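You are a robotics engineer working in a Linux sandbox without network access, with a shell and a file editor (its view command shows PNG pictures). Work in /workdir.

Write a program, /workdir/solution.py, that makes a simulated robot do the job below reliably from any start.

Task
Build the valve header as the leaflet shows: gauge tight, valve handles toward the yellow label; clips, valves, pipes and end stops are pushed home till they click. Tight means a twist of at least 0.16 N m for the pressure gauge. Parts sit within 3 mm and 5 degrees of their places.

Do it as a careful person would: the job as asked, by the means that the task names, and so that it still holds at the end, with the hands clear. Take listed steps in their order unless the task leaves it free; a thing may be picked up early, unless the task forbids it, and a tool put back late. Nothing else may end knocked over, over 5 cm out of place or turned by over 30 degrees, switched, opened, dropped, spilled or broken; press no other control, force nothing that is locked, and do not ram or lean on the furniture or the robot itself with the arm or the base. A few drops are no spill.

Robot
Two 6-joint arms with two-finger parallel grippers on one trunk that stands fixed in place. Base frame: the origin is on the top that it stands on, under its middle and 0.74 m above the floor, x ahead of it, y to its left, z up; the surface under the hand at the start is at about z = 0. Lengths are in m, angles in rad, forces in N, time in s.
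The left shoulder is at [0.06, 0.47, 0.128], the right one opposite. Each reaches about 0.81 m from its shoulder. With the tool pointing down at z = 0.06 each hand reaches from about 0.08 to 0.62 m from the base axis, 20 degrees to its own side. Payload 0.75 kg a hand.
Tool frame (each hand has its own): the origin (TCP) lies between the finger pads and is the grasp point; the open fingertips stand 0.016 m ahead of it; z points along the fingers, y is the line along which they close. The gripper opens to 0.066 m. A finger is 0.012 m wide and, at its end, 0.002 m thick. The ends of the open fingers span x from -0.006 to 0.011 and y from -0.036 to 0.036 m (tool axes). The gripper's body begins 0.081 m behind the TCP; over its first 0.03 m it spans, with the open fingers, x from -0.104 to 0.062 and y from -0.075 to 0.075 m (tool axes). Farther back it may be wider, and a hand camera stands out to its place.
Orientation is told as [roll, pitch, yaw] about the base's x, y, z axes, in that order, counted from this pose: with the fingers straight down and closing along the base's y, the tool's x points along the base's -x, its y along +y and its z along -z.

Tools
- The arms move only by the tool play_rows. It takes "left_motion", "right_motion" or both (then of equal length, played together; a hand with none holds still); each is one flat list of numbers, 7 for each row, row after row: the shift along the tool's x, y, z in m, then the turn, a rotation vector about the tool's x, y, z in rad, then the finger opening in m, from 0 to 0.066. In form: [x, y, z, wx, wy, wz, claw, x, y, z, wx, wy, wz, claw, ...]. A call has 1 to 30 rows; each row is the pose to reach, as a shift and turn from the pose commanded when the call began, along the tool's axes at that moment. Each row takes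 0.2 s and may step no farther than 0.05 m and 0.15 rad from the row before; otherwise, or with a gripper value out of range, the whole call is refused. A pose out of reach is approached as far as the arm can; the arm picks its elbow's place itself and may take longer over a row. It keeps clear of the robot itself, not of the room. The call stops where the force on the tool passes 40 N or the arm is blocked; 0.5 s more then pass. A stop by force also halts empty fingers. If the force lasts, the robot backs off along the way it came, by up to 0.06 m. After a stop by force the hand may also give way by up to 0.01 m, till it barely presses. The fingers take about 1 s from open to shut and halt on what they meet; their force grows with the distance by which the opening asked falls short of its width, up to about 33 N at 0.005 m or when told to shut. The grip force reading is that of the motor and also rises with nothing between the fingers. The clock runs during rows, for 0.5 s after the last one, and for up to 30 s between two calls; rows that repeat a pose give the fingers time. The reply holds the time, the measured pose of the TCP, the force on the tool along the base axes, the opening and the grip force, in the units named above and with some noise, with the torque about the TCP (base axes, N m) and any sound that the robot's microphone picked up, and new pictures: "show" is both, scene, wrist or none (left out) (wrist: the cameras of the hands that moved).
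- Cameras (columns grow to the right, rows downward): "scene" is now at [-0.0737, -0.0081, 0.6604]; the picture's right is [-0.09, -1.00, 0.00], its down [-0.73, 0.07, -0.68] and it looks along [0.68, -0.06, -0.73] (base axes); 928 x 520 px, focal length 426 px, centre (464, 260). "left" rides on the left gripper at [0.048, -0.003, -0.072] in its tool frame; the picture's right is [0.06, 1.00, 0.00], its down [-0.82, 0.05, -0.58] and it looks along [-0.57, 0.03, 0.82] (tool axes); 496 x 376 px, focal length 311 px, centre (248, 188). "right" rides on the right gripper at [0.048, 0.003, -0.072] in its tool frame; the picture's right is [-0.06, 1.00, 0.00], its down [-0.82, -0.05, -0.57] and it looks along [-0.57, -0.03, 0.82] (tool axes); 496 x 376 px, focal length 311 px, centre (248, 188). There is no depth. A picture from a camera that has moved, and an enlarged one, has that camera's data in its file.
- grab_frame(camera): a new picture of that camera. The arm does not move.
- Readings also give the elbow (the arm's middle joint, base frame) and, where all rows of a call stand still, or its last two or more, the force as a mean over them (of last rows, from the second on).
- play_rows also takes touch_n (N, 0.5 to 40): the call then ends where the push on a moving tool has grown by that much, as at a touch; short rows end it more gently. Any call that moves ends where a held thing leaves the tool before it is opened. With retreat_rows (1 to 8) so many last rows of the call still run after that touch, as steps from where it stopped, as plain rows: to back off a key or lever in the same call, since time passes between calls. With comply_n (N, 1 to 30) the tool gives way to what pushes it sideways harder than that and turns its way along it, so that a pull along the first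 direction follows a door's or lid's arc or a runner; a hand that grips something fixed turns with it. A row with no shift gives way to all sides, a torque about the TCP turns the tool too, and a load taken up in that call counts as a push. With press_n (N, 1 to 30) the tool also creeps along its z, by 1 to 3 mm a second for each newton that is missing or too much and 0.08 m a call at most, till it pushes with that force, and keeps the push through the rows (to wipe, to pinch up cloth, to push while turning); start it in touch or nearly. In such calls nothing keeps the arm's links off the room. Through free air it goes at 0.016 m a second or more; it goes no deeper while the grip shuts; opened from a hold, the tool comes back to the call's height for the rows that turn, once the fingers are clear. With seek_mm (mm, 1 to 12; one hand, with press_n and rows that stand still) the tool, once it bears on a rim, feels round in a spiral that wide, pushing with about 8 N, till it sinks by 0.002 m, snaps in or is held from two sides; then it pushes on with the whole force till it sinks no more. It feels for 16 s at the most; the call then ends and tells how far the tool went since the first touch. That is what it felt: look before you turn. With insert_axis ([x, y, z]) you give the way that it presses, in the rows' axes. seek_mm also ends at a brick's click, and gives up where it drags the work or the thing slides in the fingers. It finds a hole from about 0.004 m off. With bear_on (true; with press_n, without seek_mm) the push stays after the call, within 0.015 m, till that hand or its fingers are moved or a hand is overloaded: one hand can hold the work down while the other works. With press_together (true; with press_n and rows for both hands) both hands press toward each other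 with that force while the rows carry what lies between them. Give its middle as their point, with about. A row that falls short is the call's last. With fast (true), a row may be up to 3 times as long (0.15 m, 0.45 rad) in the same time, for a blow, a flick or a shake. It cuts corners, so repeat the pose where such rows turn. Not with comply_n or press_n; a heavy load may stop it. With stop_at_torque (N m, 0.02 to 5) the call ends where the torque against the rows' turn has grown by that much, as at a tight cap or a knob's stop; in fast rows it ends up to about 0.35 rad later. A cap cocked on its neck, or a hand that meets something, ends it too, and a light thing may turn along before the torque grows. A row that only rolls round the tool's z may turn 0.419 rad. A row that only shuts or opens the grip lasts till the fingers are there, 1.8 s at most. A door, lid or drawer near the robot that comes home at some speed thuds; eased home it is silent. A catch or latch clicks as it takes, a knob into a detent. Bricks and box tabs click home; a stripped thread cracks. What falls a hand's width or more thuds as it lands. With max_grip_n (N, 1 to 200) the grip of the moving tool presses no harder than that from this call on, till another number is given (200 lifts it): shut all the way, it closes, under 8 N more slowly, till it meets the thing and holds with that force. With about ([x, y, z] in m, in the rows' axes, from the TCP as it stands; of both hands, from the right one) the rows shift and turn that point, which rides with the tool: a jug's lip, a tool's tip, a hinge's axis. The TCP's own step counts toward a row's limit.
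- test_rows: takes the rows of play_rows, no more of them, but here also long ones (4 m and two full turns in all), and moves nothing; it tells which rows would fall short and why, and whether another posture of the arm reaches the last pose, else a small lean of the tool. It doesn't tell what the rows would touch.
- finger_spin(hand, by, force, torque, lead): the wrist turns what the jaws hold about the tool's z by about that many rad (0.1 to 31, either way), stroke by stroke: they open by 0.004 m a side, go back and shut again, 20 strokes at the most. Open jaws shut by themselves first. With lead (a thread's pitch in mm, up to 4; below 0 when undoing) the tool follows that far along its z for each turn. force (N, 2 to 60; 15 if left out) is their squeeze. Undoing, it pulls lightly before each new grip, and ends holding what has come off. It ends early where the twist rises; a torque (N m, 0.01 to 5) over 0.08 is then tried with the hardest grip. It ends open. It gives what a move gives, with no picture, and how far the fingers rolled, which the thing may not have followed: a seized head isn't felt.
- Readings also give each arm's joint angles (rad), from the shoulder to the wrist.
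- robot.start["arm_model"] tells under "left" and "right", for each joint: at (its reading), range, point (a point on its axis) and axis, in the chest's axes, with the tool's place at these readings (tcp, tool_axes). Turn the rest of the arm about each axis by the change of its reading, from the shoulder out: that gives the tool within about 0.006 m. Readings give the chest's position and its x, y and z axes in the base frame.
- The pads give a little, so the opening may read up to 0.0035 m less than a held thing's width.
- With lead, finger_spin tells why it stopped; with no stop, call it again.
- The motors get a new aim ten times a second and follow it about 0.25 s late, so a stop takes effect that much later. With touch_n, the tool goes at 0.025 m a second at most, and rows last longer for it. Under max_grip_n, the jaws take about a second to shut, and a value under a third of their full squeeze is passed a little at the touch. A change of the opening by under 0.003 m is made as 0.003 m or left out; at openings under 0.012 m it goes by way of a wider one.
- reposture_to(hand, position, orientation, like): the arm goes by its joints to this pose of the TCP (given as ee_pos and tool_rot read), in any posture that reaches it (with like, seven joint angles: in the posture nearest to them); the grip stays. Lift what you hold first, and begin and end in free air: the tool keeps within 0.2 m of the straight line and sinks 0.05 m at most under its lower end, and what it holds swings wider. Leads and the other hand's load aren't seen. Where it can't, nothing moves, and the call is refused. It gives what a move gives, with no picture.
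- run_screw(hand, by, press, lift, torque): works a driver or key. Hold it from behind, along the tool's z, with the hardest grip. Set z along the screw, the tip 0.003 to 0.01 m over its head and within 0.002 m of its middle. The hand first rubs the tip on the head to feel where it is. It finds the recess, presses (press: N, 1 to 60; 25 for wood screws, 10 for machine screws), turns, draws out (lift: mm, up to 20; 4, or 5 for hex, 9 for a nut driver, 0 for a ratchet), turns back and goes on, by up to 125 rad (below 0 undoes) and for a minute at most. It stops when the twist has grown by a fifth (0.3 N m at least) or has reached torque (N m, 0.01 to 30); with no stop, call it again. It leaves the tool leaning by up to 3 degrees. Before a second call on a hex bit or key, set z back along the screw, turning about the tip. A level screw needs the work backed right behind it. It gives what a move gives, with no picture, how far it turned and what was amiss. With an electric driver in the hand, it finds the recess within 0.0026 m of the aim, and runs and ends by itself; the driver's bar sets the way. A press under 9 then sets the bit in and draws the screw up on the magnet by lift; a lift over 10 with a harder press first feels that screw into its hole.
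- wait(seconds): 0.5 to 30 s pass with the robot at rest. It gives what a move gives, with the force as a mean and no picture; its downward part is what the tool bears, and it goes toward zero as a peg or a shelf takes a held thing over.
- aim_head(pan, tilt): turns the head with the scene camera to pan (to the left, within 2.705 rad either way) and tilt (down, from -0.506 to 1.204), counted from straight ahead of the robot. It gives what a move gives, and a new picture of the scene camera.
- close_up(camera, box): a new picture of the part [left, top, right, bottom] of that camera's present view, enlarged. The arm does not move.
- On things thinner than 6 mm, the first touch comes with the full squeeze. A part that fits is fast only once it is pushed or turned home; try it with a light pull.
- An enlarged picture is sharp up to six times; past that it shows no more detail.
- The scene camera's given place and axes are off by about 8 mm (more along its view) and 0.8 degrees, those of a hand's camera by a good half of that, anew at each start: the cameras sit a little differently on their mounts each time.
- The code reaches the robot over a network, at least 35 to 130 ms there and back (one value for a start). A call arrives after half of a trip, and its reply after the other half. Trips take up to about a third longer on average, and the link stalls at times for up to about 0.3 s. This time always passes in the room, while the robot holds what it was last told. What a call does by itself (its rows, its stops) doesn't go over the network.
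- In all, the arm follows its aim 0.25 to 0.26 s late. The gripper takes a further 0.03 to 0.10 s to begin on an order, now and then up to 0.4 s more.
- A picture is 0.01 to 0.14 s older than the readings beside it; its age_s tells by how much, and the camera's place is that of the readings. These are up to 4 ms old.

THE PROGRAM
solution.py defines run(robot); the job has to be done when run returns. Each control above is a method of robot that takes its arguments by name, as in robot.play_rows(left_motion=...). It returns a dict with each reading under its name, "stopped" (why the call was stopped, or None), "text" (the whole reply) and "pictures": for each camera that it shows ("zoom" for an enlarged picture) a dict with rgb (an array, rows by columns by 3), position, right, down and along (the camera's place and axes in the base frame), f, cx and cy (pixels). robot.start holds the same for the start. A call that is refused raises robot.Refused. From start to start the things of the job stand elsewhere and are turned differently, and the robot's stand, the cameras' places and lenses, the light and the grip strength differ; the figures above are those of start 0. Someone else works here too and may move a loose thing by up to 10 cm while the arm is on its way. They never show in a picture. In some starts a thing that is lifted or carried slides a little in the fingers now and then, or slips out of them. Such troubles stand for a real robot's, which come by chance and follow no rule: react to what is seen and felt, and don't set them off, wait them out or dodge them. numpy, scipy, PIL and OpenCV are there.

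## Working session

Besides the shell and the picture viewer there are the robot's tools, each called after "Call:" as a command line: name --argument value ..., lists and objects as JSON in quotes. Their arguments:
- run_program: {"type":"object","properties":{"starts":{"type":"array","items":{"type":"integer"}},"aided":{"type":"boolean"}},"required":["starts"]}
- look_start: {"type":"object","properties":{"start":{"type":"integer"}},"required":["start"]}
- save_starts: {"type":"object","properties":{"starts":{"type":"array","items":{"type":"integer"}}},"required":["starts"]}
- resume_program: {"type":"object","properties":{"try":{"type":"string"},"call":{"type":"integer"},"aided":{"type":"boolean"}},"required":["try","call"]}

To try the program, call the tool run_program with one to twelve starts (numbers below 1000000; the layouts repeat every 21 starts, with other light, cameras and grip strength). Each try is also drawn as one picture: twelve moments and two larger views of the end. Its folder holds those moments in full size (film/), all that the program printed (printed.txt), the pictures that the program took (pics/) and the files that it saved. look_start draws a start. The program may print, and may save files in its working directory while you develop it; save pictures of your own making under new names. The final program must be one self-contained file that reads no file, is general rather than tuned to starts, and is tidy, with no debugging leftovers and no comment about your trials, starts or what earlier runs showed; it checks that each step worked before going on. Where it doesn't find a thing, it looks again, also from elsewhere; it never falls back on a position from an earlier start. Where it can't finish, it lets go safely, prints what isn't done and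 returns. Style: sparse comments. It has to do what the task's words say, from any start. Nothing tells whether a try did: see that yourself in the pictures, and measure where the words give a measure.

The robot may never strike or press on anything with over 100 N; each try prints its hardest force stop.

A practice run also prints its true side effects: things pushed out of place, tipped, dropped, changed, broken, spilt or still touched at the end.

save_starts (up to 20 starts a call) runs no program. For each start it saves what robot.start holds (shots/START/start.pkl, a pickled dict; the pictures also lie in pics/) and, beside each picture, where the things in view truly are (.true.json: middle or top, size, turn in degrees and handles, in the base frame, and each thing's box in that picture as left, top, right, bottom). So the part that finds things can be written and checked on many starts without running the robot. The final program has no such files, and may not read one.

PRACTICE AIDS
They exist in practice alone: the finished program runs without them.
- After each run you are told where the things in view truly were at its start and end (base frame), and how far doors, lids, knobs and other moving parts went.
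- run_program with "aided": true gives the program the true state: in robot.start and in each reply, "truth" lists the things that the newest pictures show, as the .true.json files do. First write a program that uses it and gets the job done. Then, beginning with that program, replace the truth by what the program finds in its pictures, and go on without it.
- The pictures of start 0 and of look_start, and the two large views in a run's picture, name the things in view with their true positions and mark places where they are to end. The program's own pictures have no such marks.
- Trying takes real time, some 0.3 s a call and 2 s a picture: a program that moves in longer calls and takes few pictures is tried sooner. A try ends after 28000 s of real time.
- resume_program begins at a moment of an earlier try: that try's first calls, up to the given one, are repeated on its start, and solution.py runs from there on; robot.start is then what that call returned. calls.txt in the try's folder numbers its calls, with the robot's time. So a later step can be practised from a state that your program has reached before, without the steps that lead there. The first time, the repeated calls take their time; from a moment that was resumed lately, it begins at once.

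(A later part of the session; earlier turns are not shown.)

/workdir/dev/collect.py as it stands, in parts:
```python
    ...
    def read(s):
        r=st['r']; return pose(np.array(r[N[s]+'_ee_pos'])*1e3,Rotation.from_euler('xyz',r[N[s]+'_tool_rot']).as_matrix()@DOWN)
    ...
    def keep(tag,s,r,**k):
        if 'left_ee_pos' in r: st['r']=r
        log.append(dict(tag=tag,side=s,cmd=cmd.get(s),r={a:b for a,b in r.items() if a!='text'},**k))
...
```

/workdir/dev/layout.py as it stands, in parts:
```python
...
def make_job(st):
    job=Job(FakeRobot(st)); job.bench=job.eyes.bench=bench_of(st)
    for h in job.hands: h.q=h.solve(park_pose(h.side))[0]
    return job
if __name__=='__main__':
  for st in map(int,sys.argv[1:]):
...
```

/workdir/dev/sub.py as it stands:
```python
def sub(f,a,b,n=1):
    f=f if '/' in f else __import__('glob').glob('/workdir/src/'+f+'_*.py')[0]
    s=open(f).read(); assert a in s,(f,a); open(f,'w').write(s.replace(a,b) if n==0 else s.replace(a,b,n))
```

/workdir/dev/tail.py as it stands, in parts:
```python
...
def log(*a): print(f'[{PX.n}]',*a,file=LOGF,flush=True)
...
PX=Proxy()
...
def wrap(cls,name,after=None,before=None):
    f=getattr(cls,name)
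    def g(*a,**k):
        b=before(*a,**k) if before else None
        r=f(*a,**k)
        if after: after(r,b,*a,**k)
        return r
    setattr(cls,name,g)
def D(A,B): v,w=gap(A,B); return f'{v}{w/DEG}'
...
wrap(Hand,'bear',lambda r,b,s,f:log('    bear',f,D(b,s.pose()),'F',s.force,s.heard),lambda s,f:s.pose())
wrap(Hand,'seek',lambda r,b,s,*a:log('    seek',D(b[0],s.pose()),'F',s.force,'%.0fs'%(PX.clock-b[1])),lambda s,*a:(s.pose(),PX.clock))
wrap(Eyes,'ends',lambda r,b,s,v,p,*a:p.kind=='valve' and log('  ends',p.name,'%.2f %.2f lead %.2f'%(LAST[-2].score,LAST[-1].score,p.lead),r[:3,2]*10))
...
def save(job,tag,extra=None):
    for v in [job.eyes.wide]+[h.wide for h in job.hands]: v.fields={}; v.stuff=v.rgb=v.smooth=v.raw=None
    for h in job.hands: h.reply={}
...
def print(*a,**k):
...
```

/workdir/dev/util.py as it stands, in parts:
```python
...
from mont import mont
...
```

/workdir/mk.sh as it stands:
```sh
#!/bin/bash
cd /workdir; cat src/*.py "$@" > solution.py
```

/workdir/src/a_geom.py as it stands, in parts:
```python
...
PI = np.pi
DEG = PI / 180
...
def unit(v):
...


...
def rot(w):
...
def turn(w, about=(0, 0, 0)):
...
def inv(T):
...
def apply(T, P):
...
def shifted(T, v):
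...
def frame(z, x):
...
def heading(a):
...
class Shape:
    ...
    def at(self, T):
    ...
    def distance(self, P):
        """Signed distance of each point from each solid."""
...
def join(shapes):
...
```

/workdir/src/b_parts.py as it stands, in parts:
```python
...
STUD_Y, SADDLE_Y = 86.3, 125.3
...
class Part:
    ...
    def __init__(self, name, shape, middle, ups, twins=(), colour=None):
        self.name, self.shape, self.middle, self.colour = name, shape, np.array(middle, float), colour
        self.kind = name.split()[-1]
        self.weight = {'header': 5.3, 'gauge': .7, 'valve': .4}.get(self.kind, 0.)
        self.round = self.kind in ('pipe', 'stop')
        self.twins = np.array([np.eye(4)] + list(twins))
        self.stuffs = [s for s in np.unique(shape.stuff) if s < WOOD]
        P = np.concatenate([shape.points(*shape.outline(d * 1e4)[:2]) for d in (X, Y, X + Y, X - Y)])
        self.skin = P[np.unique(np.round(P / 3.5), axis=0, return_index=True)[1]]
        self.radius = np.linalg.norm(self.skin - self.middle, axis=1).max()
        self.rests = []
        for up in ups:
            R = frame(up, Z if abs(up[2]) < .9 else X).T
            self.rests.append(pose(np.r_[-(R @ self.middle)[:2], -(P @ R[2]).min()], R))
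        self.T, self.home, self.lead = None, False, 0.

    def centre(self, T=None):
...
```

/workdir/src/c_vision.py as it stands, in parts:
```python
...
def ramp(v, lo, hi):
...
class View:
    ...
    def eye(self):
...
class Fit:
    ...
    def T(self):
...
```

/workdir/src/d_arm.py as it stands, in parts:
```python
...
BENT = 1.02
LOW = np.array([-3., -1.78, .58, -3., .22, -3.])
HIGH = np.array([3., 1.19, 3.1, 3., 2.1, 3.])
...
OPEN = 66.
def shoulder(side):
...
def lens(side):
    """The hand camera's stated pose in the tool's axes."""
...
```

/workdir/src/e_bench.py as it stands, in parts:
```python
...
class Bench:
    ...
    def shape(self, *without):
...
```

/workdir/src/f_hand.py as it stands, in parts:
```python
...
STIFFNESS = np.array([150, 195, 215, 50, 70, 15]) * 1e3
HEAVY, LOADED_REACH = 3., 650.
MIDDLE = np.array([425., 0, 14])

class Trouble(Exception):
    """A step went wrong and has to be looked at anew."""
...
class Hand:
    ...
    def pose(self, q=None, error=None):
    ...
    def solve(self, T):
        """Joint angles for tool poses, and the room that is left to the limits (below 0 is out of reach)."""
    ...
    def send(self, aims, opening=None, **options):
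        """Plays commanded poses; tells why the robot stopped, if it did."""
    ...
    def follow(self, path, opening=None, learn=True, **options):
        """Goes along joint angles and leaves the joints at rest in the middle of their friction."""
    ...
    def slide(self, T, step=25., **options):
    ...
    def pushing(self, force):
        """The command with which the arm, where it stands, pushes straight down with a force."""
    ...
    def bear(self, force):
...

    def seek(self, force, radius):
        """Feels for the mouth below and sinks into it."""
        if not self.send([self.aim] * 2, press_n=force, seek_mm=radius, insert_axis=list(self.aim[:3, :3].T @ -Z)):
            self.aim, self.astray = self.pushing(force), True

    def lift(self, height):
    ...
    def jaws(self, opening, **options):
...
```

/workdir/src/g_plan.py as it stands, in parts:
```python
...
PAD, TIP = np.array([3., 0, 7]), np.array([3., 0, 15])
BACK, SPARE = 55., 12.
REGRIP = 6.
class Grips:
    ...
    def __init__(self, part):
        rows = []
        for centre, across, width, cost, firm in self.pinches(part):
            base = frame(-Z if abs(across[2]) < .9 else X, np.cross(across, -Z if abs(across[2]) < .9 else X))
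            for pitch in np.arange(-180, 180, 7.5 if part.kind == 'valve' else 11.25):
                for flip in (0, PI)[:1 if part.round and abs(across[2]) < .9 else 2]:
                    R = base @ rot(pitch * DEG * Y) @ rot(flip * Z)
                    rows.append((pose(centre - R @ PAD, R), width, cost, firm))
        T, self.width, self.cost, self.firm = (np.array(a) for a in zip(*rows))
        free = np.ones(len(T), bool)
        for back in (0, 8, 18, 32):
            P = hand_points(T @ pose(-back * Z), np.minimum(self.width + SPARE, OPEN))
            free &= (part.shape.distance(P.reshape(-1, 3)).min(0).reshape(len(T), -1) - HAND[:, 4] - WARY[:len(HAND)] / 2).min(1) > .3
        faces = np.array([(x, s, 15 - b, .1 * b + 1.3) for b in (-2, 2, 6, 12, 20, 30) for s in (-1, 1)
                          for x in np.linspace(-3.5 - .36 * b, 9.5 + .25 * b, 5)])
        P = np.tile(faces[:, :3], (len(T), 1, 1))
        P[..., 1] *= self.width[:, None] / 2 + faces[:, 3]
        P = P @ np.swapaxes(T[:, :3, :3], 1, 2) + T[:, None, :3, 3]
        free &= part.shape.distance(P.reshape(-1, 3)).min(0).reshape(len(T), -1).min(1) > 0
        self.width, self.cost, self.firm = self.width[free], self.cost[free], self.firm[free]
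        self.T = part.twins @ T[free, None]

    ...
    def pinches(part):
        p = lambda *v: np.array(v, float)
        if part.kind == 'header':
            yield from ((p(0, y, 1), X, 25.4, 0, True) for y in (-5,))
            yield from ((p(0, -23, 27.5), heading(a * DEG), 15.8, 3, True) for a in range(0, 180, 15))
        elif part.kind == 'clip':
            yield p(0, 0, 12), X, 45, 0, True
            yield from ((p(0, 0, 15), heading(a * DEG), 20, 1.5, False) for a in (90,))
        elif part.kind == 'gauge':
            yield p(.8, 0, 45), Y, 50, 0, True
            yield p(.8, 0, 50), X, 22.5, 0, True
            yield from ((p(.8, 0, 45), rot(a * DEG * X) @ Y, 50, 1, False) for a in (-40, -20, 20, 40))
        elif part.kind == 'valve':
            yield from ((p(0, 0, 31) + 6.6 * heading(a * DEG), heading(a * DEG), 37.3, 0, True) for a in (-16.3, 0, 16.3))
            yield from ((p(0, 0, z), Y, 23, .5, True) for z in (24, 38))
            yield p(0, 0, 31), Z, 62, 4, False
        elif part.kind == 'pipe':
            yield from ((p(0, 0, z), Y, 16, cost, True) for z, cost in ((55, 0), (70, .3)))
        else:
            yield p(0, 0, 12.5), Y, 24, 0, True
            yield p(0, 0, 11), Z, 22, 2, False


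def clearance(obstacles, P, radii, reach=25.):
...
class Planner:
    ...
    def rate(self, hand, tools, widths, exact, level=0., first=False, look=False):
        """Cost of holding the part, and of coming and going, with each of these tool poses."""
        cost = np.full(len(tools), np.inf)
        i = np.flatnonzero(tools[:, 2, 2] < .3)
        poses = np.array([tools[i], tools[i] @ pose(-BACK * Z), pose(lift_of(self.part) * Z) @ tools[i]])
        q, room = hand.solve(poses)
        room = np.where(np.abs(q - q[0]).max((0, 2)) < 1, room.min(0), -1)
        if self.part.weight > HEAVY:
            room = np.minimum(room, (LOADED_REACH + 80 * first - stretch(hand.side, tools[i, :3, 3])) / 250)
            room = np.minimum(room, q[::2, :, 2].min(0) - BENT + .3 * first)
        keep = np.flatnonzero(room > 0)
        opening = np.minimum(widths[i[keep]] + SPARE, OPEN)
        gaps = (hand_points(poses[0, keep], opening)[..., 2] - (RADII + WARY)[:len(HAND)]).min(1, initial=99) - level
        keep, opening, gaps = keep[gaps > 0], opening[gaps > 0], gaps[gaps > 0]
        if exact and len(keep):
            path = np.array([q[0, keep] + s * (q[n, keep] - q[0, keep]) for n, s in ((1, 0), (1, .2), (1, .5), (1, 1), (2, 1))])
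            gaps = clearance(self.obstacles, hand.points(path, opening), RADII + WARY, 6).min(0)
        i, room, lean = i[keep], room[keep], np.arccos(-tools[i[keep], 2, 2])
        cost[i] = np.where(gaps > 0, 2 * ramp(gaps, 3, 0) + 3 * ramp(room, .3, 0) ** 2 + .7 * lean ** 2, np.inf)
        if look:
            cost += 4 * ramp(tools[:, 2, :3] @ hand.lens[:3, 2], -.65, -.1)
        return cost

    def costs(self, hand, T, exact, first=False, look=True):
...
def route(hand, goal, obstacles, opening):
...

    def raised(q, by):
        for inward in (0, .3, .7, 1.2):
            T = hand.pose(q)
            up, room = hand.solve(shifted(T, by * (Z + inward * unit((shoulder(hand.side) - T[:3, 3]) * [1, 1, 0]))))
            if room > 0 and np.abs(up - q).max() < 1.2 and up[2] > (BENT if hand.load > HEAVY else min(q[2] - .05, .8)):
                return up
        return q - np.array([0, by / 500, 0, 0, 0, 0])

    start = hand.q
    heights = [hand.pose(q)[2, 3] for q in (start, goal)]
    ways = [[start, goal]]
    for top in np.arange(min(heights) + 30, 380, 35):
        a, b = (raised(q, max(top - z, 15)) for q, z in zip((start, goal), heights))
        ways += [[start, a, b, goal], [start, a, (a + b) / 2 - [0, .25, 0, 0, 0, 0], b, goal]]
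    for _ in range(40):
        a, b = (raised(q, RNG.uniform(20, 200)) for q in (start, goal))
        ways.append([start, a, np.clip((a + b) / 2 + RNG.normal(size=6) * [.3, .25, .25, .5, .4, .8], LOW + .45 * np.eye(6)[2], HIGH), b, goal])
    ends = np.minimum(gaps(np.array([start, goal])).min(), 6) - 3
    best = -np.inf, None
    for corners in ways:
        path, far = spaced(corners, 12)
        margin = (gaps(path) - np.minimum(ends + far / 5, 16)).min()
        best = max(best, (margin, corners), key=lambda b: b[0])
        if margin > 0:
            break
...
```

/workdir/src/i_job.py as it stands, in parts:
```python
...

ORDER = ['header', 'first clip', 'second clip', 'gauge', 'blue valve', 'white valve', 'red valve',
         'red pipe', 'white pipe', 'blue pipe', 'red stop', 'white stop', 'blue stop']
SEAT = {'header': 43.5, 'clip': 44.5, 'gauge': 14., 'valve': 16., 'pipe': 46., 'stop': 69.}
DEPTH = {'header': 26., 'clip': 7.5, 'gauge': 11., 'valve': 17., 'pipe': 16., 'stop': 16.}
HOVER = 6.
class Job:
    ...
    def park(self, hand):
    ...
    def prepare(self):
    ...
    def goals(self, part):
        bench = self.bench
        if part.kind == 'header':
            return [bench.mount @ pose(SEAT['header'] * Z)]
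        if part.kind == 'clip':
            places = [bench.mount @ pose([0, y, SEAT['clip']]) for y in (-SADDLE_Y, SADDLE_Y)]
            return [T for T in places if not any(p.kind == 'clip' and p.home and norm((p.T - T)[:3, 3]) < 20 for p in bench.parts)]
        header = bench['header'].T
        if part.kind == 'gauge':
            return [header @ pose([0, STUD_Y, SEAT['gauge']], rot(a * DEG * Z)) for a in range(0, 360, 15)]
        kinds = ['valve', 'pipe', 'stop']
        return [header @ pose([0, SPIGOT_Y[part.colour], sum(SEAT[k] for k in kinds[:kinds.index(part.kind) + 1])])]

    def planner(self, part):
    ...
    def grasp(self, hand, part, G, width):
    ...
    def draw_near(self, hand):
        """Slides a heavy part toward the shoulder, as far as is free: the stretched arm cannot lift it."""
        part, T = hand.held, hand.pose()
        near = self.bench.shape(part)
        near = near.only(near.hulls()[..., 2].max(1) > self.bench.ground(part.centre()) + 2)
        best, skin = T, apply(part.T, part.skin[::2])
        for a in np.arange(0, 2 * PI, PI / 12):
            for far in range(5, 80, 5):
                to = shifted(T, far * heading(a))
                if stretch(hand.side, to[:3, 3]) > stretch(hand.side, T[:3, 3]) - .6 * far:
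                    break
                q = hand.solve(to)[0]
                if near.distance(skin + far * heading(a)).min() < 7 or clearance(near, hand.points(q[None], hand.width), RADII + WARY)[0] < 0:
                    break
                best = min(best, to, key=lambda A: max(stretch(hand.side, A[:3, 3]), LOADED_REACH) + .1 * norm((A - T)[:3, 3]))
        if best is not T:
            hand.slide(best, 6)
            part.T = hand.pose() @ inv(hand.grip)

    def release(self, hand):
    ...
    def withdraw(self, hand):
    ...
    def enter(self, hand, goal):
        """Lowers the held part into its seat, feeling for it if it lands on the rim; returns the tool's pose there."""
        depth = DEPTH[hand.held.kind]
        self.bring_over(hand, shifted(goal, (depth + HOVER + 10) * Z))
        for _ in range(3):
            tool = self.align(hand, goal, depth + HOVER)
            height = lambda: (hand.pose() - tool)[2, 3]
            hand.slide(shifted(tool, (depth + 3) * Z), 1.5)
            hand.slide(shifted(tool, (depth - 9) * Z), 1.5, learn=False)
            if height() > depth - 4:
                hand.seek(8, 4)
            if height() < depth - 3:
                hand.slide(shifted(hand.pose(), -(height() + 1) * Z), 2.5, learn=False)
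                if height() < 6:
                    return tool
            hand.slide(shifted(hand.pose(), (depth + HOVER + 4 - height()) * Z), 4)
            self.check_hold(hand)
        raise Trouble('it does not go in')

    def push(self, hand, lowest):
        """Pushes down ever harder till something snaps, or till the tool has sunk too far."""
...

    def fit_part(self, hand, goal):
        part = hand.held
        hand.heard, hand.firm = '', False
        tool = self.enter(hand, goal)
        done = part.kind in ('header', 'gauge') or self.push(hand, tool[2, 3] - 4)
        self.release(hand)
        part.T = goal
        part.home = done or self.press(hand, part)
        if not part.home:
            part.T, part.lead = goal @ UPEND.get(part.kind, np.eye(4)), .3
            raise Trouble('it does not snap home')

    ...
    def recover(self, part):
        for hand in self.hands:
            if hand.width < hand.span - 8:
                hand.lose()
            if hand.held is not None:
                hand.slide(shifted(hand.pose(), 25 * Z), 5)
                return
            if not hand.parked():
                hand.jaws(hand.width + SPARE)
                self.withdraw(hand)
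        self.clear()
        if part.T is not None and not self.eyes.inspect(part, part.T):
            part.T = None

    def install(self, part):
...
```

```bash
cd /workdir && cat > /tmp/e.py <<'E'
exec(open('dev/sub.py').read())
sub('g',"""            base = frame(-Z if abs(across[2]) < .9 else X, np.cross(across, -Z if abs(across[2]) < .9 else X))
""","""            along = unit(np.cross(across, -Z if abs(across[2]) < .9 else X))
            base = np.c_[along, across, np.cross(along, across)]
""")
sub('g',"""            yield from ((p(0, 0, 15), heading(a * DEG), 20, 1.5, False) for a in (90,))
""","""            yield p(0, 0, 15), Y, 20, 1.5, False
            yield from ((p(0, 0, 15), heading((90 + a) * DEG), 20 + .65 * abs(a), 2 + abs(a) / 10, False) for a in (-32, -16, 16, 32))
""")
sub('g',"""            yield from ((p(.8, 0, 45), rot(a * DEG * X) @ Y, 50, 1, False) for a in (-40, -20, 20, 40))
""","""            yield from ((p(.8, 0, 45), rot(a * DEG * X) @ Y, 50, abs(a) / 30, True) for a in (-50, -25, 25, 50))
            yield from ((p(0, 0, 8), heading(a * DEG), 21.4, 4, False) for a in (60, 90, 120))
""")
sub('g',"""            yield p(0, 0, 31), Z, 62, 4, False
""","""            yield from ((p(0, 0, z), heading(a * DEG), 24, 2.5, z > 31) for z in (6, 55) for a in range(15, 180, 30))
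            yield p(0, 0, 31), Z, 62, 4, False
""")
sub('g',"""            yield p(0, 0, 12.5), Y, 24, 0, True
""","""            yield from ((p(0, 0, z), Y, 24, cost, True) for z, cost in ((12.5, 0), (8, .5)))
""")
sub('g',"""np.minimum(self.width + SPARE, OPEN))
            free &=""","""np.minimum(self.width + SPARE, OPEN))
            free &=""")
sub('g',"BACK, SPARE = 55., 12.","BACK, SPARE, SNUG = 55., 12., 7.")
sub('g',"""        opening = np.minimum(widths[i[keep]] + SPARE, OPEN)
        gaps = (hand_points""","""        opening = np.minimum(widths[i[keep]] + SNUG, OPEN)
        gaps = (hand_points""")
sub('g',"""        keep, opening, gaps = keep[gaps > 0], opening[gaps > 0], gaps[gaps > 0]
""","""        keep, opening, gaps = keep[gaps > -1], opening[gaps > -1], gaps[gaps > -1]
""")
sub('g',"""        cost[i] = np.where(gaps > 0, 2 * ramp(gaps, 3, 0) + 3 * ramp(room, .3, 0) ** 2 + .7 * lean ** 2, np.inf)
        if look:
            cost += 4 * ramp(tools[:, 2, :3] @ hand.lens[:3, 2], -.65, -.1)
""","""        tight = 2 * ramp(gaps, 3, 0) + 6 * ramp(gaps, 0, -2)
        cost[i] = np.where(gaps > -2, tight + 3 * ramp(room, .3, 0) ** 2 + .7 * lean ** 2, np.inf)
        if look:
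            cost += 4 * ramp(tools[:, 2, :3] @ hand.lens[:3, 2], -.65, -.1)
        else:
            cost[i] += 3 * ramp(q[0, keep, 2], 1.15, .7)
""")
sub('g',"LOADED_REACH + 80 * first","LOADED_REACH + 105 * first")
sub('b',"""        self.skin = P[np.unique(np.round(P / 3.5), axis=0, return_index=True)[1]]
""","""        tips = (P @ np.r_[np.eye(3), -np.eye(3)].T).argmax(0)
        self.skin = P[np.r_[np.unique(np.round(P / 3.5), axis=0, return_index=True)[1], tips]]
""")
sub('i',"for far in range(5, 80, 5):","for far in range(5, 115, 5):")
E
python3 /tmp/e.py; cat > dev/t.py <<'E'
exec(open('/workdir/dev/layout.py').read().split("if __name__")[0])
for st,n in [(1,'first clip'),(2,'red pipe'),(2,'red stop'),(3,'gauge'),(5,'red stop'),(8,'gauge'),(9,'second clip'),(10,'header'),(12,'gauge'),(14,'first clip'),(16,'red valve'),(19,'second clip'),(20,'blue stop')]:
    job=make_job(st); b=job.bench; p=b[n]
    for m in ORDER[:ORDER.index(n)]: b[m].T=job.goals(b[m])[0]; b[m].home=True
    t=time.time(); pl=job.planner(p)
    def firsts(obs):
        pl.obstacles=obs; return ' '.join('%d/%.1f'%(np.isfinite(c).sum(),c.min()) for c in [pl.costs(h,p.T,True,True)+pl.grips.cost[:,None] for h in job.hands])
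    near=[(q.name,round(q.shape.at(q.T).distance(apply(p.T,p.skin)).min())) for q in b.parts if q is not p and q.T is not None]
    print(st,n,p.centre().round(),'| all',firsts(b.shape(p)),'| homeonly',firsts(b.shape(*[q for q in b.parts if not q.home])),'| base',firsts(b.base()),[x for x in near if x[1]<45],pl.grips.T.shape[:2],'%.1fs'%(time.time()-t))
E
python3 dev/t.py
```

```text
1 first clip [592. 163.  26.] | all 10/4.6 0/inf | homeonly 64/2.4 0/inf | base 64/2.4 0/inf [('red pipe', 43), ('gauge', 24)] (384, 2) 0.9s
2 red pipe [520. 285.  57.] | all 312/0.0 0/inf | homeonly 345/0.0 0/inf | base 403/0.0 0/inf [] (64, 24) 2.6s
2 red stop [672. -35.  10.] | all 0/inf 0/inf | homeonly 0/inf 0/inf | base 0/inf 0/inf [] (128, 24) 2.0s
3 gauge [577. 167.  26.] | all 1/7.7 0/inf | homeonly 26/0.6 0/inf | base 27/0.6 0/inf [('red pipe', 20)] (451, 1) 5.5s
5 red stop [ 390. -350.   11.] | all 0/inf 367/0.5 | homeonly 0/inf 367/0.5 | base 0/inf 367/0.5 [] (128, 24) 2.0s
8 gauge [627. 336.  26.] | all 19/1.8 0/inf | homeonly 26/1.8 0/inf | base 26/1.8 0/inf [] (451, 1) 5.4s
9 second clip [629. -25.  26.] | all 4/9.8 4/10.2 | homeonly 4/9.8 4/10.2 | base 4/9.8 4/10.2 [('red stop', 41)] (384, 2) 0.3s
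10 header [628. -20.  30.] | all 3/9.6 1/9.6 | homeonly 3/9.6 1/9.6 | base 3/9.6 1/9.6 [('gauge', 37)] (232, 1) 0.6s
12 gauge [633. 250.  26.] | all 8/2.6 0/inf | homeonly 15/1.8 0/inf | base 15/1.8 0/inf [] (451, 1) 4.9s
14 first clip [636.  33.  26.] | all 4/8.6 0/inf | homeonly 4/8.6 0/inf | base 4/8.6 0/inf [] (384, 2) 0.6s
16 red valve [516. -72.  25.] | all 0/inf 6/2.8 | homeonly 0/inf 6/2.8 | base 0/inf 10/2.8 [] (1214, 1) 1.3s
19 second clip [ 629. -175.   26.] | all 0/inf 14/3.0 | homeonly 0/inf 20/1.5 | base 0/inf 20/1.5 [('white valve', 19)] (384, 2) 0.3s
20 blue stop [ 529. -354.   11.] | all 0/inf 325/0.5 | homeonly 0/inf 325/0.5 | base 0/inf 325/0.5 [] (128, 24) 3.6s
```

```bash
cd /workdir && cat > /tmp/e.py <<'E'
exec(open('dev/sub.py').read())
# hand
sub('f','''    def seek(self, force, radius):
        """Feels for the mouth below and sinks into it."""
        if not self.send([self.aim] * 2, press_n=force, seek_mm=radius, insert_axis=list(self.aim[:3, :3].T @ -Z)):
            self.aim, self.astray = self.pushing(force), True
''','''    def stir(self, T, radius):
        """Rubs what it holds round in a circle about a pose."""
        turns = np.arange(1, 25) * PI / 8
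        circle = [shifted(T, radius * min(1, a / (PI / 2)) * heading(a)) for a in turns]
        self.follow(self.solve(np.array(circle))[0], learn=False)

    def raised(self, q, by):
        """Joint angles with the tool higher by so much, and nearer to the shoulder if need be."""
        T = self.pose(q)
        for inward in (0, .3, .7, 1.2):
            up, room = self.solve(shifted(T, by * (Z + inward * unit((shoulder(self.side) - T[:3, 3]) * [1, 1, 0]))))
            if room > 0 and np.abs(up - q).max() < 1.2 and up[2] > (BENT if self.load > HEAVY else min(q[2] - .05, .8)):
                return up
        return q - np.array([0, by / 500, 0, 0, 0, 0])

    def rise(self, by):
        self.follow(np.linspace(self.q, self.raised(self.q, by), int(by / 5) + 2)[1:])
''')
s=open('src/g_plan.py').read()
i=s.index('    def raised(q, by):'); j=s.index('    start = hand.q\n')
s=s[:i]+s[j:]
s=s.replace('(raised(q,','(hand.raised(q,')
open('src/g_plan.py','w').write(s)
sub('g',"for centre, across, width, cost, firm in self.pinches(part):","for centre, across, width, cost, firm, *shallow in self.pinches(part):")
sub('g',"rows.append((pose(centre - R @ PAD, R), width, cost, firm))","rows.append((pose(centre - R @ (PAD + sum(shallow) * Z), R), width, cost, firm))")
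sub('g',"""            yield p(0, 0, 11), Z, 22, 2, False
""","""            yield p(0, 0, 11), Z, 22, 2, False
            yield p(0, 0, 16), Y, 24, 3, False, 4
""")
sub('d',"LOW = np.array([-3., -1.78, .58,","LOW = np.array([-3., -1.78, .45,")
sub('g',"cost[i] = np.where(gaps > -2, tight + 3 * ramp(room, .3, 0) ** 2 + .7 * lean ** 2, np.inf)","cost[i] = np.where(gaps > -2, tight + 4 * ramp(room, .4, 0) ** 2 + .7 * lean ** 2, np.inf)")
sub('g',"LOW + .45 * np.eye(6)[2]","LOW + .58 * np.eye(6)[2]")
sub('i',"SEAT = {'header': 43.5, 'clip': 44.5, 'gauge': 14.,","SEAT = {'header': 43.5, 'clip': 44.5, 'gauge': 18.5,")
sub('i',"'gauge': 11., 'valve': 17.","'gauge': 6., 'valve': 17.")
sub('i',"return [header @ pose([0, STUD_Y, SEAT['gauge']], rot(a * DEG * Z)) for a in range(0, 360, 15)]","return [header @ pose([0, STUD_Y, SEAT['gauge']], rot(3 * DEG * Z))]")
sub('i',"""            if height() > depth - 4:
                hand.seek(8, 4)
""","""            for radius in (1.3, 2.4, 3.5):
                if height() > depth - 3.5:
                    hand.stir(shifted(tool, (depth - 8) * Z), radius)
""")
sub('i',"""        done = part.kind in ('header', 'gauge') or self.push(hand, tool[2, 3] - 4)
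        self.release(hand)
        part.T = goal
""","""        done = part.kind in ('header', 'gauge') or self.push(hand, tool[2, 3] - 4)
        self.release(hand)
        part.T = goal
        if part.kind == 'gauge':
            self.screw(part)
""")
sub('i','''    def fit_part(self, hand, goal):
''','''    def screw(self, part):
        """Turns the gauge tight in half turns, holding it from above by its faces."""
        pinch, options = apply(part.T, [.8, 0, 42]), []
        for hand, lean, face in itertools.product(self.hands, (0, 3, 6, 9), (-1, 1)):
            outward = unit((pinch - shoulder(hand.side)) * [1, 1, 0])
            R = frame(np.tan(lean * DEG) * outward - Z, face * part.T[:3, 1])
            tool = pose(pinch - R[:, 2] * PAD[2], R)
            q, room = hand.solve(np.array([tool @ turn(a * Z) for a in np.linspace(0, PI, 9)]))
            if room.min() > .1 and np.abs(np.diff(q, axis=0)).max() < 1:
                options.append((self.planner(part).rate(hand, tool[None], np.array([OPEN]), True, look=True)[0] + lean / 2, hand, tool))
        cost, hand, tool = min(options, key=lambda o: o[0], default=(np.inf, None, None))
        if not np.isfinite(cost):
            raise Trouble('no grip to turn it with')
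        self.park(hand.other)
        self.grasp(hand, part, inv(part.T) @ tool, 22.5)
        hand.held = None
        for stroke in range(10):
            hand.bear(2)
            start = hand.q[5]
            twist = hand.twist(PI)
            part.T = part.T @ turn(-abs(hand.q[5] - start) * Z) @ pose(-.75 * Z)
            hand.bear(0)
            hand.jaws(OPEN)
            if twist > TIGHT:
                break
            hand.send([hand.aim @ turn(-PI * Z)])
            hand.jaws(0)
        self.withdraw(hand)
        if twist < TIGHT:
            raise Trouble('it does not come tight')

    def fit_part(self, hand, goal):
''')
sub('f','''    def raised(self, q, by):''','''    def twist(self, by):
        """Rolls the tool clockwise till it meets a firm twist; tells by how much the twist has grown."""
        felt = lambda: -self.torque @ self.read[:3, 2]
        self.send([self.aim @ turn(.1 * Z)])
        left = by - .1
        while left > .01:
            step = min(left, .03 if felt() > WRIST_DRAG + .1 else .6)
            self.send([self.aim @ turn(step * s * Z) for s in np.linspace(0, 1, int(step / .11) + 2)[1:]], stop_at_torque=.45)
            left -= step
            if felt() > WRIST_DRAG + TIGHT:
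                break
        return felt() - WRIST_DRAG

    def raised(self, q, by):''')
sub('f',"HEAVY, LOADED_REACH = 3., 650.","HEAVY, LOADED_REACH = 3., 650.\nWRIST_DRAG, TIGHT = .16, .42")
sub('i',"""                hand.slide(shifted(hand.pose(), 25 * Z), 5)
                return""","""                return hand.rise(25)""")
s=open('dev/tail.py').read()
s=s.replace("""wrap(Hand,'seek',lambda r,b,s,*a:log('    seek',D(b[0],s.pose()),'F',s.force,'%.0fs'%(PX.clock-b[1])),lambda s,*a:(s.pose(),PX.clock))""","""wrap(Hand,'stir',lambda r,b,s,T,rad:log('    seek',rad,D(T,s.pose()),'F',s.force))
wrap(Hand,'twist',lambda r,b,s,*a:log('    twist %.2f q5 %.2f -> %.2f z %.1f'%(r,b,s.q[5],s.pose()[2,3])),lambda s,*a:s.q[5])""")
open('dev/tail.py','w').write(s)
E
python3 /tmp/e.py
cat > dev/full.py <<'E'
def finish(job):
    for name in ORDER:
        part=job.bench[name]
        if not part.home:
            job.install(part); save(job,name)
def main(robot):
    job=Job(robot); job.prepare(); save(job,'prep'); finish(job)
E
export OMP_NUM_THREADS=1 OPENBLAS_NUM_THREADS=1; (timeout 570 python3 dev/layout.py 0 1 2 3 4 5 6 7 8 9 10 > /tmp/l1.txt 2>&1 &  timeout 570 python3 dev/layout.py 11 12 13 14 15 16 17 18 19 20 > /tmp/l2.txt 2>&1; wait); cat /tmp/l1.txt /tmp/l2.txt | sed -E 's/\/[0-9]+\/[0-9.]+ \|([a-z]p|[a-z]s)/ |\1/g'
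```

```text
0 my50 |he 4:l16/45/1.6 |fc 0:l45/11/1.6 |sc 4:r45/0/1.0 |ga 0:l50/11/1.3 |bv 11:r62>r37/53/1.3 |wv 18:r62>r37/53/1.5 |rv 2:r37 |rp 1:l16 |wp 0:l16 |bp 0:l16 |rs 1:r24 |ws 1:l24 |bs 5:r24/45/0.9 35s
1 my-50 |he 11:r16>r25/23/1.3 |fc 11:l30>l45/11/1.2 |sc 0:r45/0/1.5 |ga 12:l50>l50/56/1.4 |bv 1:r37/38/1.3 |wv 2:r37/60/1.9 |rv 1:r37 |rp 2:l16 |wp 1:l16 |bp 1:l16 |rs 0:r24 |ws 3:l24 |bs 1:r24/34/1.2 31s
2 my50 |he 10:r16/45/1.5 |fc 5:l45/34/1.8 |sc 1:r45/23/1.4 |ga 2:l50/56/1.9 |bv 5:r24/75/1.5 |wv 11:r62>r37/53/1.5 |rv 0:r37 |rp FAIL(no grip b)[520. 285.  57.] |wp 1:l16 |bp 0:l16 |rs FAIL(no grip b)[672. -35.  10.] |ws 5:l24 |bs 5:r24/45/0.9 31s
3 my-50 |he 12:r16>r25/23/1.3 |fc 1:l45/0/1.0 |sc 0:r45/0/1.4 |ga 16:l50>l50/56/1.4 |bv 12:r62>r37/53/1.7 |wv 2:r37/60/1.9 |rv 4:r24 |rp 2:l16 |wp 1:l16 |bp 1:l16 |rs 0:r24 |ws 6:l24 |bs 11:r24>r24/56/1.4 38s
4 my50 |he 6:l16/45/1.7 |fc 0:l45/0/1.4 |sc 9:r20>r45/11/1.2 |ga 9:l50>l50/60/2.0 |bv 2:r37/53/1.3 |wv 7:r37>r37/53/1.5 |rv 15:r37>r37 |rp 2:l16 |wp 0:l16 |bp 0:l16 |rs 1:r24 |ws 1:l24 |bs 2:r24/68/1.0 40s
5 my50 |he 8:l16/45/1.7 |fc 0:l45/0/1.5 |sc 0:r45/11/1.2 |ga 9:l50/34/1.7 |bv 2:r37/53/1.3 |wv 2:r37/45/1.4 |rv 8:r37>r37 |rp 1:l16 |wp 0:l16 |bp 0:l16 |rs 10:r24>r24 |ws 1:l24 |bs 5:r24/45/0.9 39s
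6 my-50 |he 13:r16>r25/23/1.3 |fc 0:l45/11/1.2 |sc 0:r45/0/1.4 |ga 3:l50/56/1.4 |bv 12:r62>r37/53/1.7 |wv 6:r37/60/1.9 |rv 11:r62>r37 |rp 2:l16 |wp 1:l16 |bp 1:l16 |rs 0:r24 |ws 6:l24 |bs 1:r24/34/1.2 37s
7 my50 |he 5:l16/45/1.7 |fc 4:l45/34/1.8 |sc 10:r45/56/1.7 |ga 0:l50/11/1.3 |bv 2:r37/53/1.3 |wv 2:r37/45/1.4 |rv 3:r37 |rp 1:l16 |wp 0:l16 |bp 0:l16 |rs 6:r24 |ws 1:l24 |bs 7:r24/45/0.9 27s
8 my50 |he 4:l16/45/1.6 |fc 8:l20>l45/0/1.4 |sc 0:r45/11/1.2 |ga 2:l50/56/1.9 |bv 7:r37>r37/60/1.4 |wv 7:r37/53/1.5 |rv 2:r37 |rp 1:l16 |wp 0:l16 |bp 0:l16 |rs 1:r24 |ws 1:l24 |bs 7:r24/45/0.9 37s
9 my50 |he 4:l16/45/1.6 |fc 0:l45/0/1.4 |sc 11:r45/56/1.7 |ga 8:l50>l50/56/1.9 |bv 11:r62>r37/53/1.3 |wv 5:r24/75/1.7 |rv 9:r37>r37 |rp 1:l16 |wp 0:l16 |bp 0:l16 |rs 9:r24 |ws 1:l24 |bs 7:r24/45/0.9 40s
10 my50 |he 18:l16>l25/23/1.3 |fc 9:l20>l45/0/1.4 |sc 0:r45/11/1.2 |ga 9:l50>l50/60/1.7 |bv 7:r37>r37/53/1.3 |wv 3:r37/60/1.6 |rv 2:r37 |rp 1:l16 |wp 0:l16 |bp 0:l16 |rs 1:r24 |ws 1:l24 |bs 4:r24/68/1.0 36s
11 my50 |he 4:l16/45/1.6 |fc 0:l45/11/1.6 |sc 11:r20>r45/11/1.2 |ga 9:l50>l50/69/1.5 |bv 3:r37/60/1.4 |wv 7:r37>r37/60/1.6 |rv 3:r37 |rp 1:l16 |wp 0:l16 |bp 0:l16 |rs 1:r24 |ws 1:l24 |bs 7:r24/45/0.9 33s
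12 my-50 |he 18:r16>r25/23/1.3 |fc 1:l45/23/1.4 |sc 0:r45/11/1.6 |ga 11:l50>l50/45/1.3 |bv 2:r37/53/1.7 |wv 5:r24/75/2.0 |rv 4:r24 |rp 2:l16 |wp 1:l16 |bp 1:l16 |rs 1:r24 |ws 3:l24 |bs 1:r24/34/1.2 27s
13 my50 |he 12:r16/56/1.6 |fc 0:l45/11/1.6 |sc 0:r45/11/1.2 |ga 8:l50>l50/60/2.0 |bv 2:r37/53/1.3 |wv 13:r62>r37/53/1.5 |rv 3:r37 |rp 1:l16 |wp 0:l16 |bp 0:l16 |rs 1:r24 |ws 1:l24 |bs 5:r24/45/0.9 32s
14 my50 |he 5:l16/45/1.7 |fc 16:l30>l45/0/1.4 |sc 0:r45/11/1.2 |ga 8:l50>l50/45/1.8 |bv 5:r24/75/1.5 |wv 4:r37/60/1.6 |rv 11:r62>r37 |rp 1:l16 |wp 0:l16 |bp 0:l16 |rs 1:r24 |ws 1:l24 |bs 7:r24/45/0.9 35s
15 my0 |he 7:r16/45/1.7 |fc 3:l45/11/1.4 |sc 0:r45/0/1.3 |ga 5:l50/50/1.3 |bv 7:r37>r37/53/1.5 |wv 9:r37>r37/53/1.7 |rv 7:r37>r37 |rp 1:l16 |wp 1:l16 |bp 0:l16 |rs 1:r24 |ws 2:l24 |bs 3:r24/34/0.9 41s
16 my50 |he 4:l16/45/1.6 |fc 10:l30>l45/0/1.4 |sc 0:r45/11/1.2 |ga 8:l50>l50/69/1.5 |bv 12:r62>r37/53/1.3 |wv 4:r37/60/1.6 |rv 7:r37 |rp 1:l16 |wp 0:l16 |bp 0:l16 |rs 1:r24 |ws 1:l24 |bs 5:r24/45/0.9 35s
17 my-50 |he 18:r16>r25/23/1.3 |fc 1:l45/23/1.4 |sc 1:r45/11/1.3 |ga 2:l50/56/1.4 |bv 7:r37>r37/53/1.7 |wv 2:r37/53/1.8 |rv 1:r37 |rp 2:l16 |wp 1:l16 |bp 1:l16 |rs 1:r24 |ws 3:l24 |bs 1:r24/34/1.2 32s
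18 my0 |he 7:r16/45/1.6 |fc 1:l45/11/1.4 |sc 1:r45/11/1.4 |ga 0:l22/23/1.4 |bv 1:r37/45/1.2 |wv 2:r37/53/1.7 |rv 5:r24 |rp 1:l16 |wp 1:l16 |bp 0:l16 |rs 3:r24 |ws 2:l24 |bs 3:r24/34/0.9 25s
19 my50 |he 3:l25/34/1.4 |fc 0:l45/0/1.4 |sc 3:r45/23/1.4 |ga 8:l50>l50/45/1.8 |bv 2:r37/53/1.3 |wv 12:r62>r37/53/1.5 |rv 2:r37 |rp 1:l16 |wp 0:l16 |bp 0:l16 |rs 1:r24 |ws 1:l24 |bs 2:r24/68/1.0 33s
20 my50 |he 10:l16>l25/23/1.3 |fc 0:l45/11/1.6 |sc 3:r45/23/1.4 |ga 2:l50/56/1.9 |bv 9:r24/83/1.5 |wv 2:r37/45/1.4 |rv 2:r37 |rp 1:l16 |wp 0:l16 |bp 0:l16 |rs 1:r24 |ws 1:l24 |bs 11:r24>r24/68/1.0 38s
```

```bash
cd /workdir && ./mk.sh dev/tail.py dev/full.py && python3 -c "import solution" && rm -f log.txt servo.pkl
```

```text
(no output)
```

Call:
run_program --starts '[0,1,18,19]' --aided true

```text
start 0: the program ran to its end; ended at 1368 s after 804 calls; force stops 0; side effects: manifold valve red is still touched; picture: runs/035_start0/film.png
truly, at the start (base frame, m): brass header middle [0.575, 0.041, 0.039], turned 90.0 degrees; saddle clip middle [0.558, -0.192, 0.024], turned -107.0 degrees; saddle clip middle [0.611, 0.258, 0.024], turned -19.0 degrees; pressure gauge middle [0.6, 0.36, 0.049], turned 90.0 degrees; red push-fit valve middle [0.599, -0.235, 0.024], turned 164.0 degrees; white push-fit valve middle [0.632, -0.054, 0.024], turned 69.0 degrees; blue push-fit valve middle [0.293, -0.196, 0.01], turned 173.0 degrees; red pipe length middle [0.52, 0.285, 0.057], turned 90.0 degrees; white pipe length middle [0.445, 0.285, 0.057], turned 90.0 degrees; blue pipe length middle [0.37, 0.285, 0.057], turned 90.0 degrees; red end stop middle [0.478, -0.335, 0.011], turned 102.0 degrees; white end stop middle [0.522, 0.369, 0.025], turned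 15.0 degrees; blue end stop middle [0.482, -0.27, 0.025], turned -21.0 degrees; leaflet middle [0.168, -0.022, 0.133], turned 92.0 degrees; header mount middle [0.425, 0.05, 0.042], turned 90.0 degrees; valve header board middle [0.485, 0.05, 0.016], turned 90.0 degrees
truly, at the end (base frame, m): brass header middle [0.425, 0.039, 0.066], turned 90.0 degrees; saddle clip middle [0.425, -0.076, 0.068], turned -90.0 degrees; saddle clip middle [0.427, 0.174, 0.068], turned 90.0 degrees; pressure gauge middle [0.426, 0.134, 0.107], turned 93.0 degrees; red push-fit valve middle [0.432, -0.026, 0.132], turned 92.0 degrees; white push-fit valve middle [0.432, 0.025, 0.105], turned 89.0 degrees; blue push-fit valve middle [0.433, 0.08, 0.105], turned 88.0 degrees; red pipe length middle [0.521, 0.285, 0.057], turned 90.0 degrees; white pipe length middle [0.446, 0.285, 0.057], turned 90.0 degrees; blue pipe length middle [0.371, 0.285, 0.057], turned 90.0 degrees; red end stop middle [0.478, -0.335, 0.011], turned 102.0 degrees; white end stop middle [0.523, 0.369, 0.025], turned 15.0 degrees; blue end stop middle [0.482, -0.27, 0.025], turned -22.0 degrees; header mount middle [0.426, 0.049, 0.042], turned 90.0 degrees; valve header board middle [0.486, 0.05, 0.016], turned 90.0 degrees; leaflet middle [0.168, -0.022, 0.133], turned 92.0 degrees

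start 1: the program ran to its end; ended at 1277 s after 817 calls; force stops 0; side effects: manifold valve blue is still touched; picture: runs/035_start1/film.png
truly, at the start (base frame, m): brass header middle [0.598, -0.046, 0.037], turned -62.0 degrees; saddle clip middle [0.577, -0.353, 0.024], turned -30.0 degrees; saddle clip middle [0.592, 0.163, 0.024], turned -121.0 degrees; pressure gauge middle [0.608, 0.233, 0.025], turned -43.0 degrees; red push-fit valve middle [0.545, -0.236, 0.024], turned -165.0 degrees; white push-fit valve middle [0.508, -0.343, 0.024], turned 70.0 degrees; blue push-fit valve middle [0.312, -0.276, 0.021], turned -145.0 degrees; red pipe length middle [0.52, 0.185, 0.057], turned 90.0 degrees; white pipe length middle [0.445, 0.185, 0.057], turned 90.0 degrees; blue pipe length middle [0.37, 0.185, 0.057], turned 90.0 degrees; red end stop middle [0.458, -0.373, 0.025], turned -87.0 degrees; white end stop middle [0.485, 0.283, 0.025], turned 134.0 degrees; blue end stop middle [0.435, -0.433, 0.011], turned 125.0 degrees; header mount middle [0.425, -0.05, 0.042], turned 90.0 degrees; leaflet middle [0.199, -0.009, 0.133], turned 92.0 degrees; valve header board middle [0.485, -0.05, 0.016], turned 90.0 degrees
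truly, at the end (base frame, m): brass header middle [0.424, -0.06, 0.066], turned 90.0 degrees; saddle clip middle [0.424, -0.176, 0.068], turned -90.0 degrees; saddle clip middle [0.424, 0.074, 0.068], turned -90.0 degrees; pressure gauge middle [0.424, 0.035, 0.107], turned 94.0 degrees; red push-fit valve middle [0.545, -0.236, 0.024], turned -165.0 degrees; white push-fit valve middle [0.508, -0.343, 0.024], turned 70.0 degrees; blue push-fit valve middle [0.432, -0.018, 0.13], turned 89.0 degrees; red pipe length middle [0.52, 0.185, 0.057], turned 90.0 degrees; white pipe length middle [0.445, 0.185, 0.057], turned 90.0 degrees; blue pipe length middle [0.37, 0.185, 0.057], turned 90.0 degrees; red end stop middle [0.458, -0.373, 0.025], turned -87.0 degrees; white end stop middle [0.485, 0.283, 0.025], turned 133.0 degrees; blue end stop middle [0.435, -0.433, 0.011], turned 125.0 degrees; header mount middle [0.424, -0.051, 0.042], turned 90.0 degrees; valve header board middle [0.485, -0.05, 0.016], turned 90.0 degrees; leaflet middle [0.199, -0.009, 0.133], turned 92.0 degrees

start 18: the program ran to its end; ended at 333 s after 188 calls; force stops 0; side effects: none; picture: runs/035_start18/film.png
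truly, at the start (base frame, m): brass header middle [0.596, 0.012, 0.039], turned 73.0 degrees; saddle clip middle [0.609, -0.209, 0.024], turned 58.0 degrees; saddle clip middle [0.629, 0.241, 0.024], turned 136.0 degrees; pressure gauge middle [0.6, 0.31, 0.049], turned 90.0 degrees; red push-fit valve middle [0.543, -0.291, 0.024], turned -110.0 degrees; white push-fit valve middle [0.456, -0.279, 0.024], turned 65.0 degrees; blue push-fit valve middle [0.311, -0.254, 0.021], turned -139.0 degrees; red pipe length middle [0.52, 0.235, 0.057], turned 90.0 degrees; white pipe length middle [0.445, 0.235, 0.057], turned 90.0 degrees; blue pipe length middle [0.37, 0.235, 0.057], turned 90.0 degrees; red end stop middle [0.664, -0.291, 0.011], turned -161.0 degrees; white end stop middle [0.47, 0.341, 0.025], turned -102.0 degrees; blue end stop middle [0.534, -0.37, 0.011], turned -20.0 degrees; header mount middle [0.425, 0.0, 0.042], turned 90.0 degrees; leaflet middle [0.178, 0.072, 0.133], turned 94.0 degrees; valve header board middle [0.485, 0.0, 0.016], turned 90.0 degrees
truly, at the end (base frame, m): brass header middle [0.426, -0.01, 0.066], turned 90.0 degrees; saddle clip middle [0.609, -0.209, 0.024], turned 58.0 degrees; saddle clip middle [0.56, 0.396, 0.01], turned 120.0 degrees; pressure gauge middle [0.6, 0.31, 0.049], turned 90.0 degrees; red push-fit valve middle [0.543, -0.291, 0.024], turned -110.0 degrees; white push-fit valve middle [0.456, -0.279, 0.024], turned 65.0 degrees; blue push-fit valve middle [0.311, -0.254, 0.021], turned -139.0 degrees; red pipe length middle [0.52, 0.235, 0.057], turned 90.0 degrees; white pipe length middle [0.445, 0.235, 0.057], turned 90.0 degrees; blue pipe length middle [0.37, 0.235, 0.057], turned 90.0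 degrees; red end stop middle [0.664, -0.291, 0.011], turned -161.0 degrees; white end stop middle [0.47, 0.341, 0.025], turned -102.0 degrees; blue end stop middle [0.534, -0.37, 0.011], turned -20.0 degrees; scrap tray middle [0.3, 0.445, 0.013], turned 90.0 degrees; valve header board middle [0.485, 0.0, 0.016], turned 90.0 degrees; header mount middle [0.426, -0.001, 0.042], turned 90.0 degrees

start 19: the program ran to its end; ended at 1397 s after 819 calls; force stops 0; side effects: manifold valve blue is still touched; picture: runs/035_start19/film.png
truly, at the start (base frame, m): brass header middle [0.578, 0.078, 0.039], turned 115.0 degrees; saddle clip middle [0.629, -0.175, 0.024], turned -150.0 degrees; saddle clip middle [0.53, 0.346, 0.024], turned 85.0 degrees; pressure gauge middle [0.609, 0.339, 0.025], turned -17.0 degrees; red push-fit valve middle [0.566, -0.236, 0.024], turned 39.0 degrees; white push-fit valve middle [0.568, -0.131, 0.024], turned -136.0 degrees; blue push-fit valve middle [0.388, -0.225, 0.024], turned -106.0 degrees; red pipe length middle [0.52, 0.285, 0.057], turned 90.0 degrees; white pipe length middle [0.445, 0.285, 0.057], turned 90.0 degrees; blue pipe length middle [0.37, 0.285, 0.057], turned 90.0 degrees; red end stop middle [0.403, -0.319, 0.011], turned 165.0 degrees; white end stop middle [0.508, 0.393, 0.025], turned -62.0 degrees; blue end stop middle [0.31, -0.307, 0.012], turned 137.0 degrees; leaflet middle [0.181, 0.102, 0.133], turned 95.0 degrees; header mount middle [0.425, 0.05, 0.042], turned 90.0 degrees; valve header board middle [0.485, 0.05, 0.016], turned 90.0 degrees
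truly, at the end (base frame, m): brass header middle [0.424, 0.04, 0.066], turned 90.0 degrees; saddle clip middle [0.425, -0.075, 0.068], turned -89.0 degrees; saddle clip middle [0.424, 0.175, 0.068], turned 90.0 degrees; pressure gauge middle [0.424, 0.135, 0.107], turned 93.0 degrees; red push-fit valve middle [0.566, -0.236, 0.024], turned 39.0 degrees; white push-fit valve middle [0.568, -0.131, 0.024], turned -136.0 degrees; blue push-fit valve middle [0.431, 0.084, 0.134], turned 91.0 degrees; red pipe length middle [0.52, 0.285, 0.057], turned 90.0 degrees; white pipe length middle [0.445, 0.285, 0.057], turned 90.0 degrees; blue pipe length middle [0.37, 0.285, 0.057], turned 90.0 degrees; red end stop middle [0.403, -0.319, 0.011], turned 165.0 degrees; white end stop middle [0.508, 0.393, 0.025], turned -62.0 degrees; blue end stop middle [0.31, -0.307, 0.012], turned 137.0 degrees; header mount middle [0.424, 0.05, 0.042], turned 90.0 degrees; valve header board middle [0.485, 0.05, 0.016], turned 90.0 degrees; leaflet middle [0.181, 0.102, 0.133], turned 95.0 degrees
```

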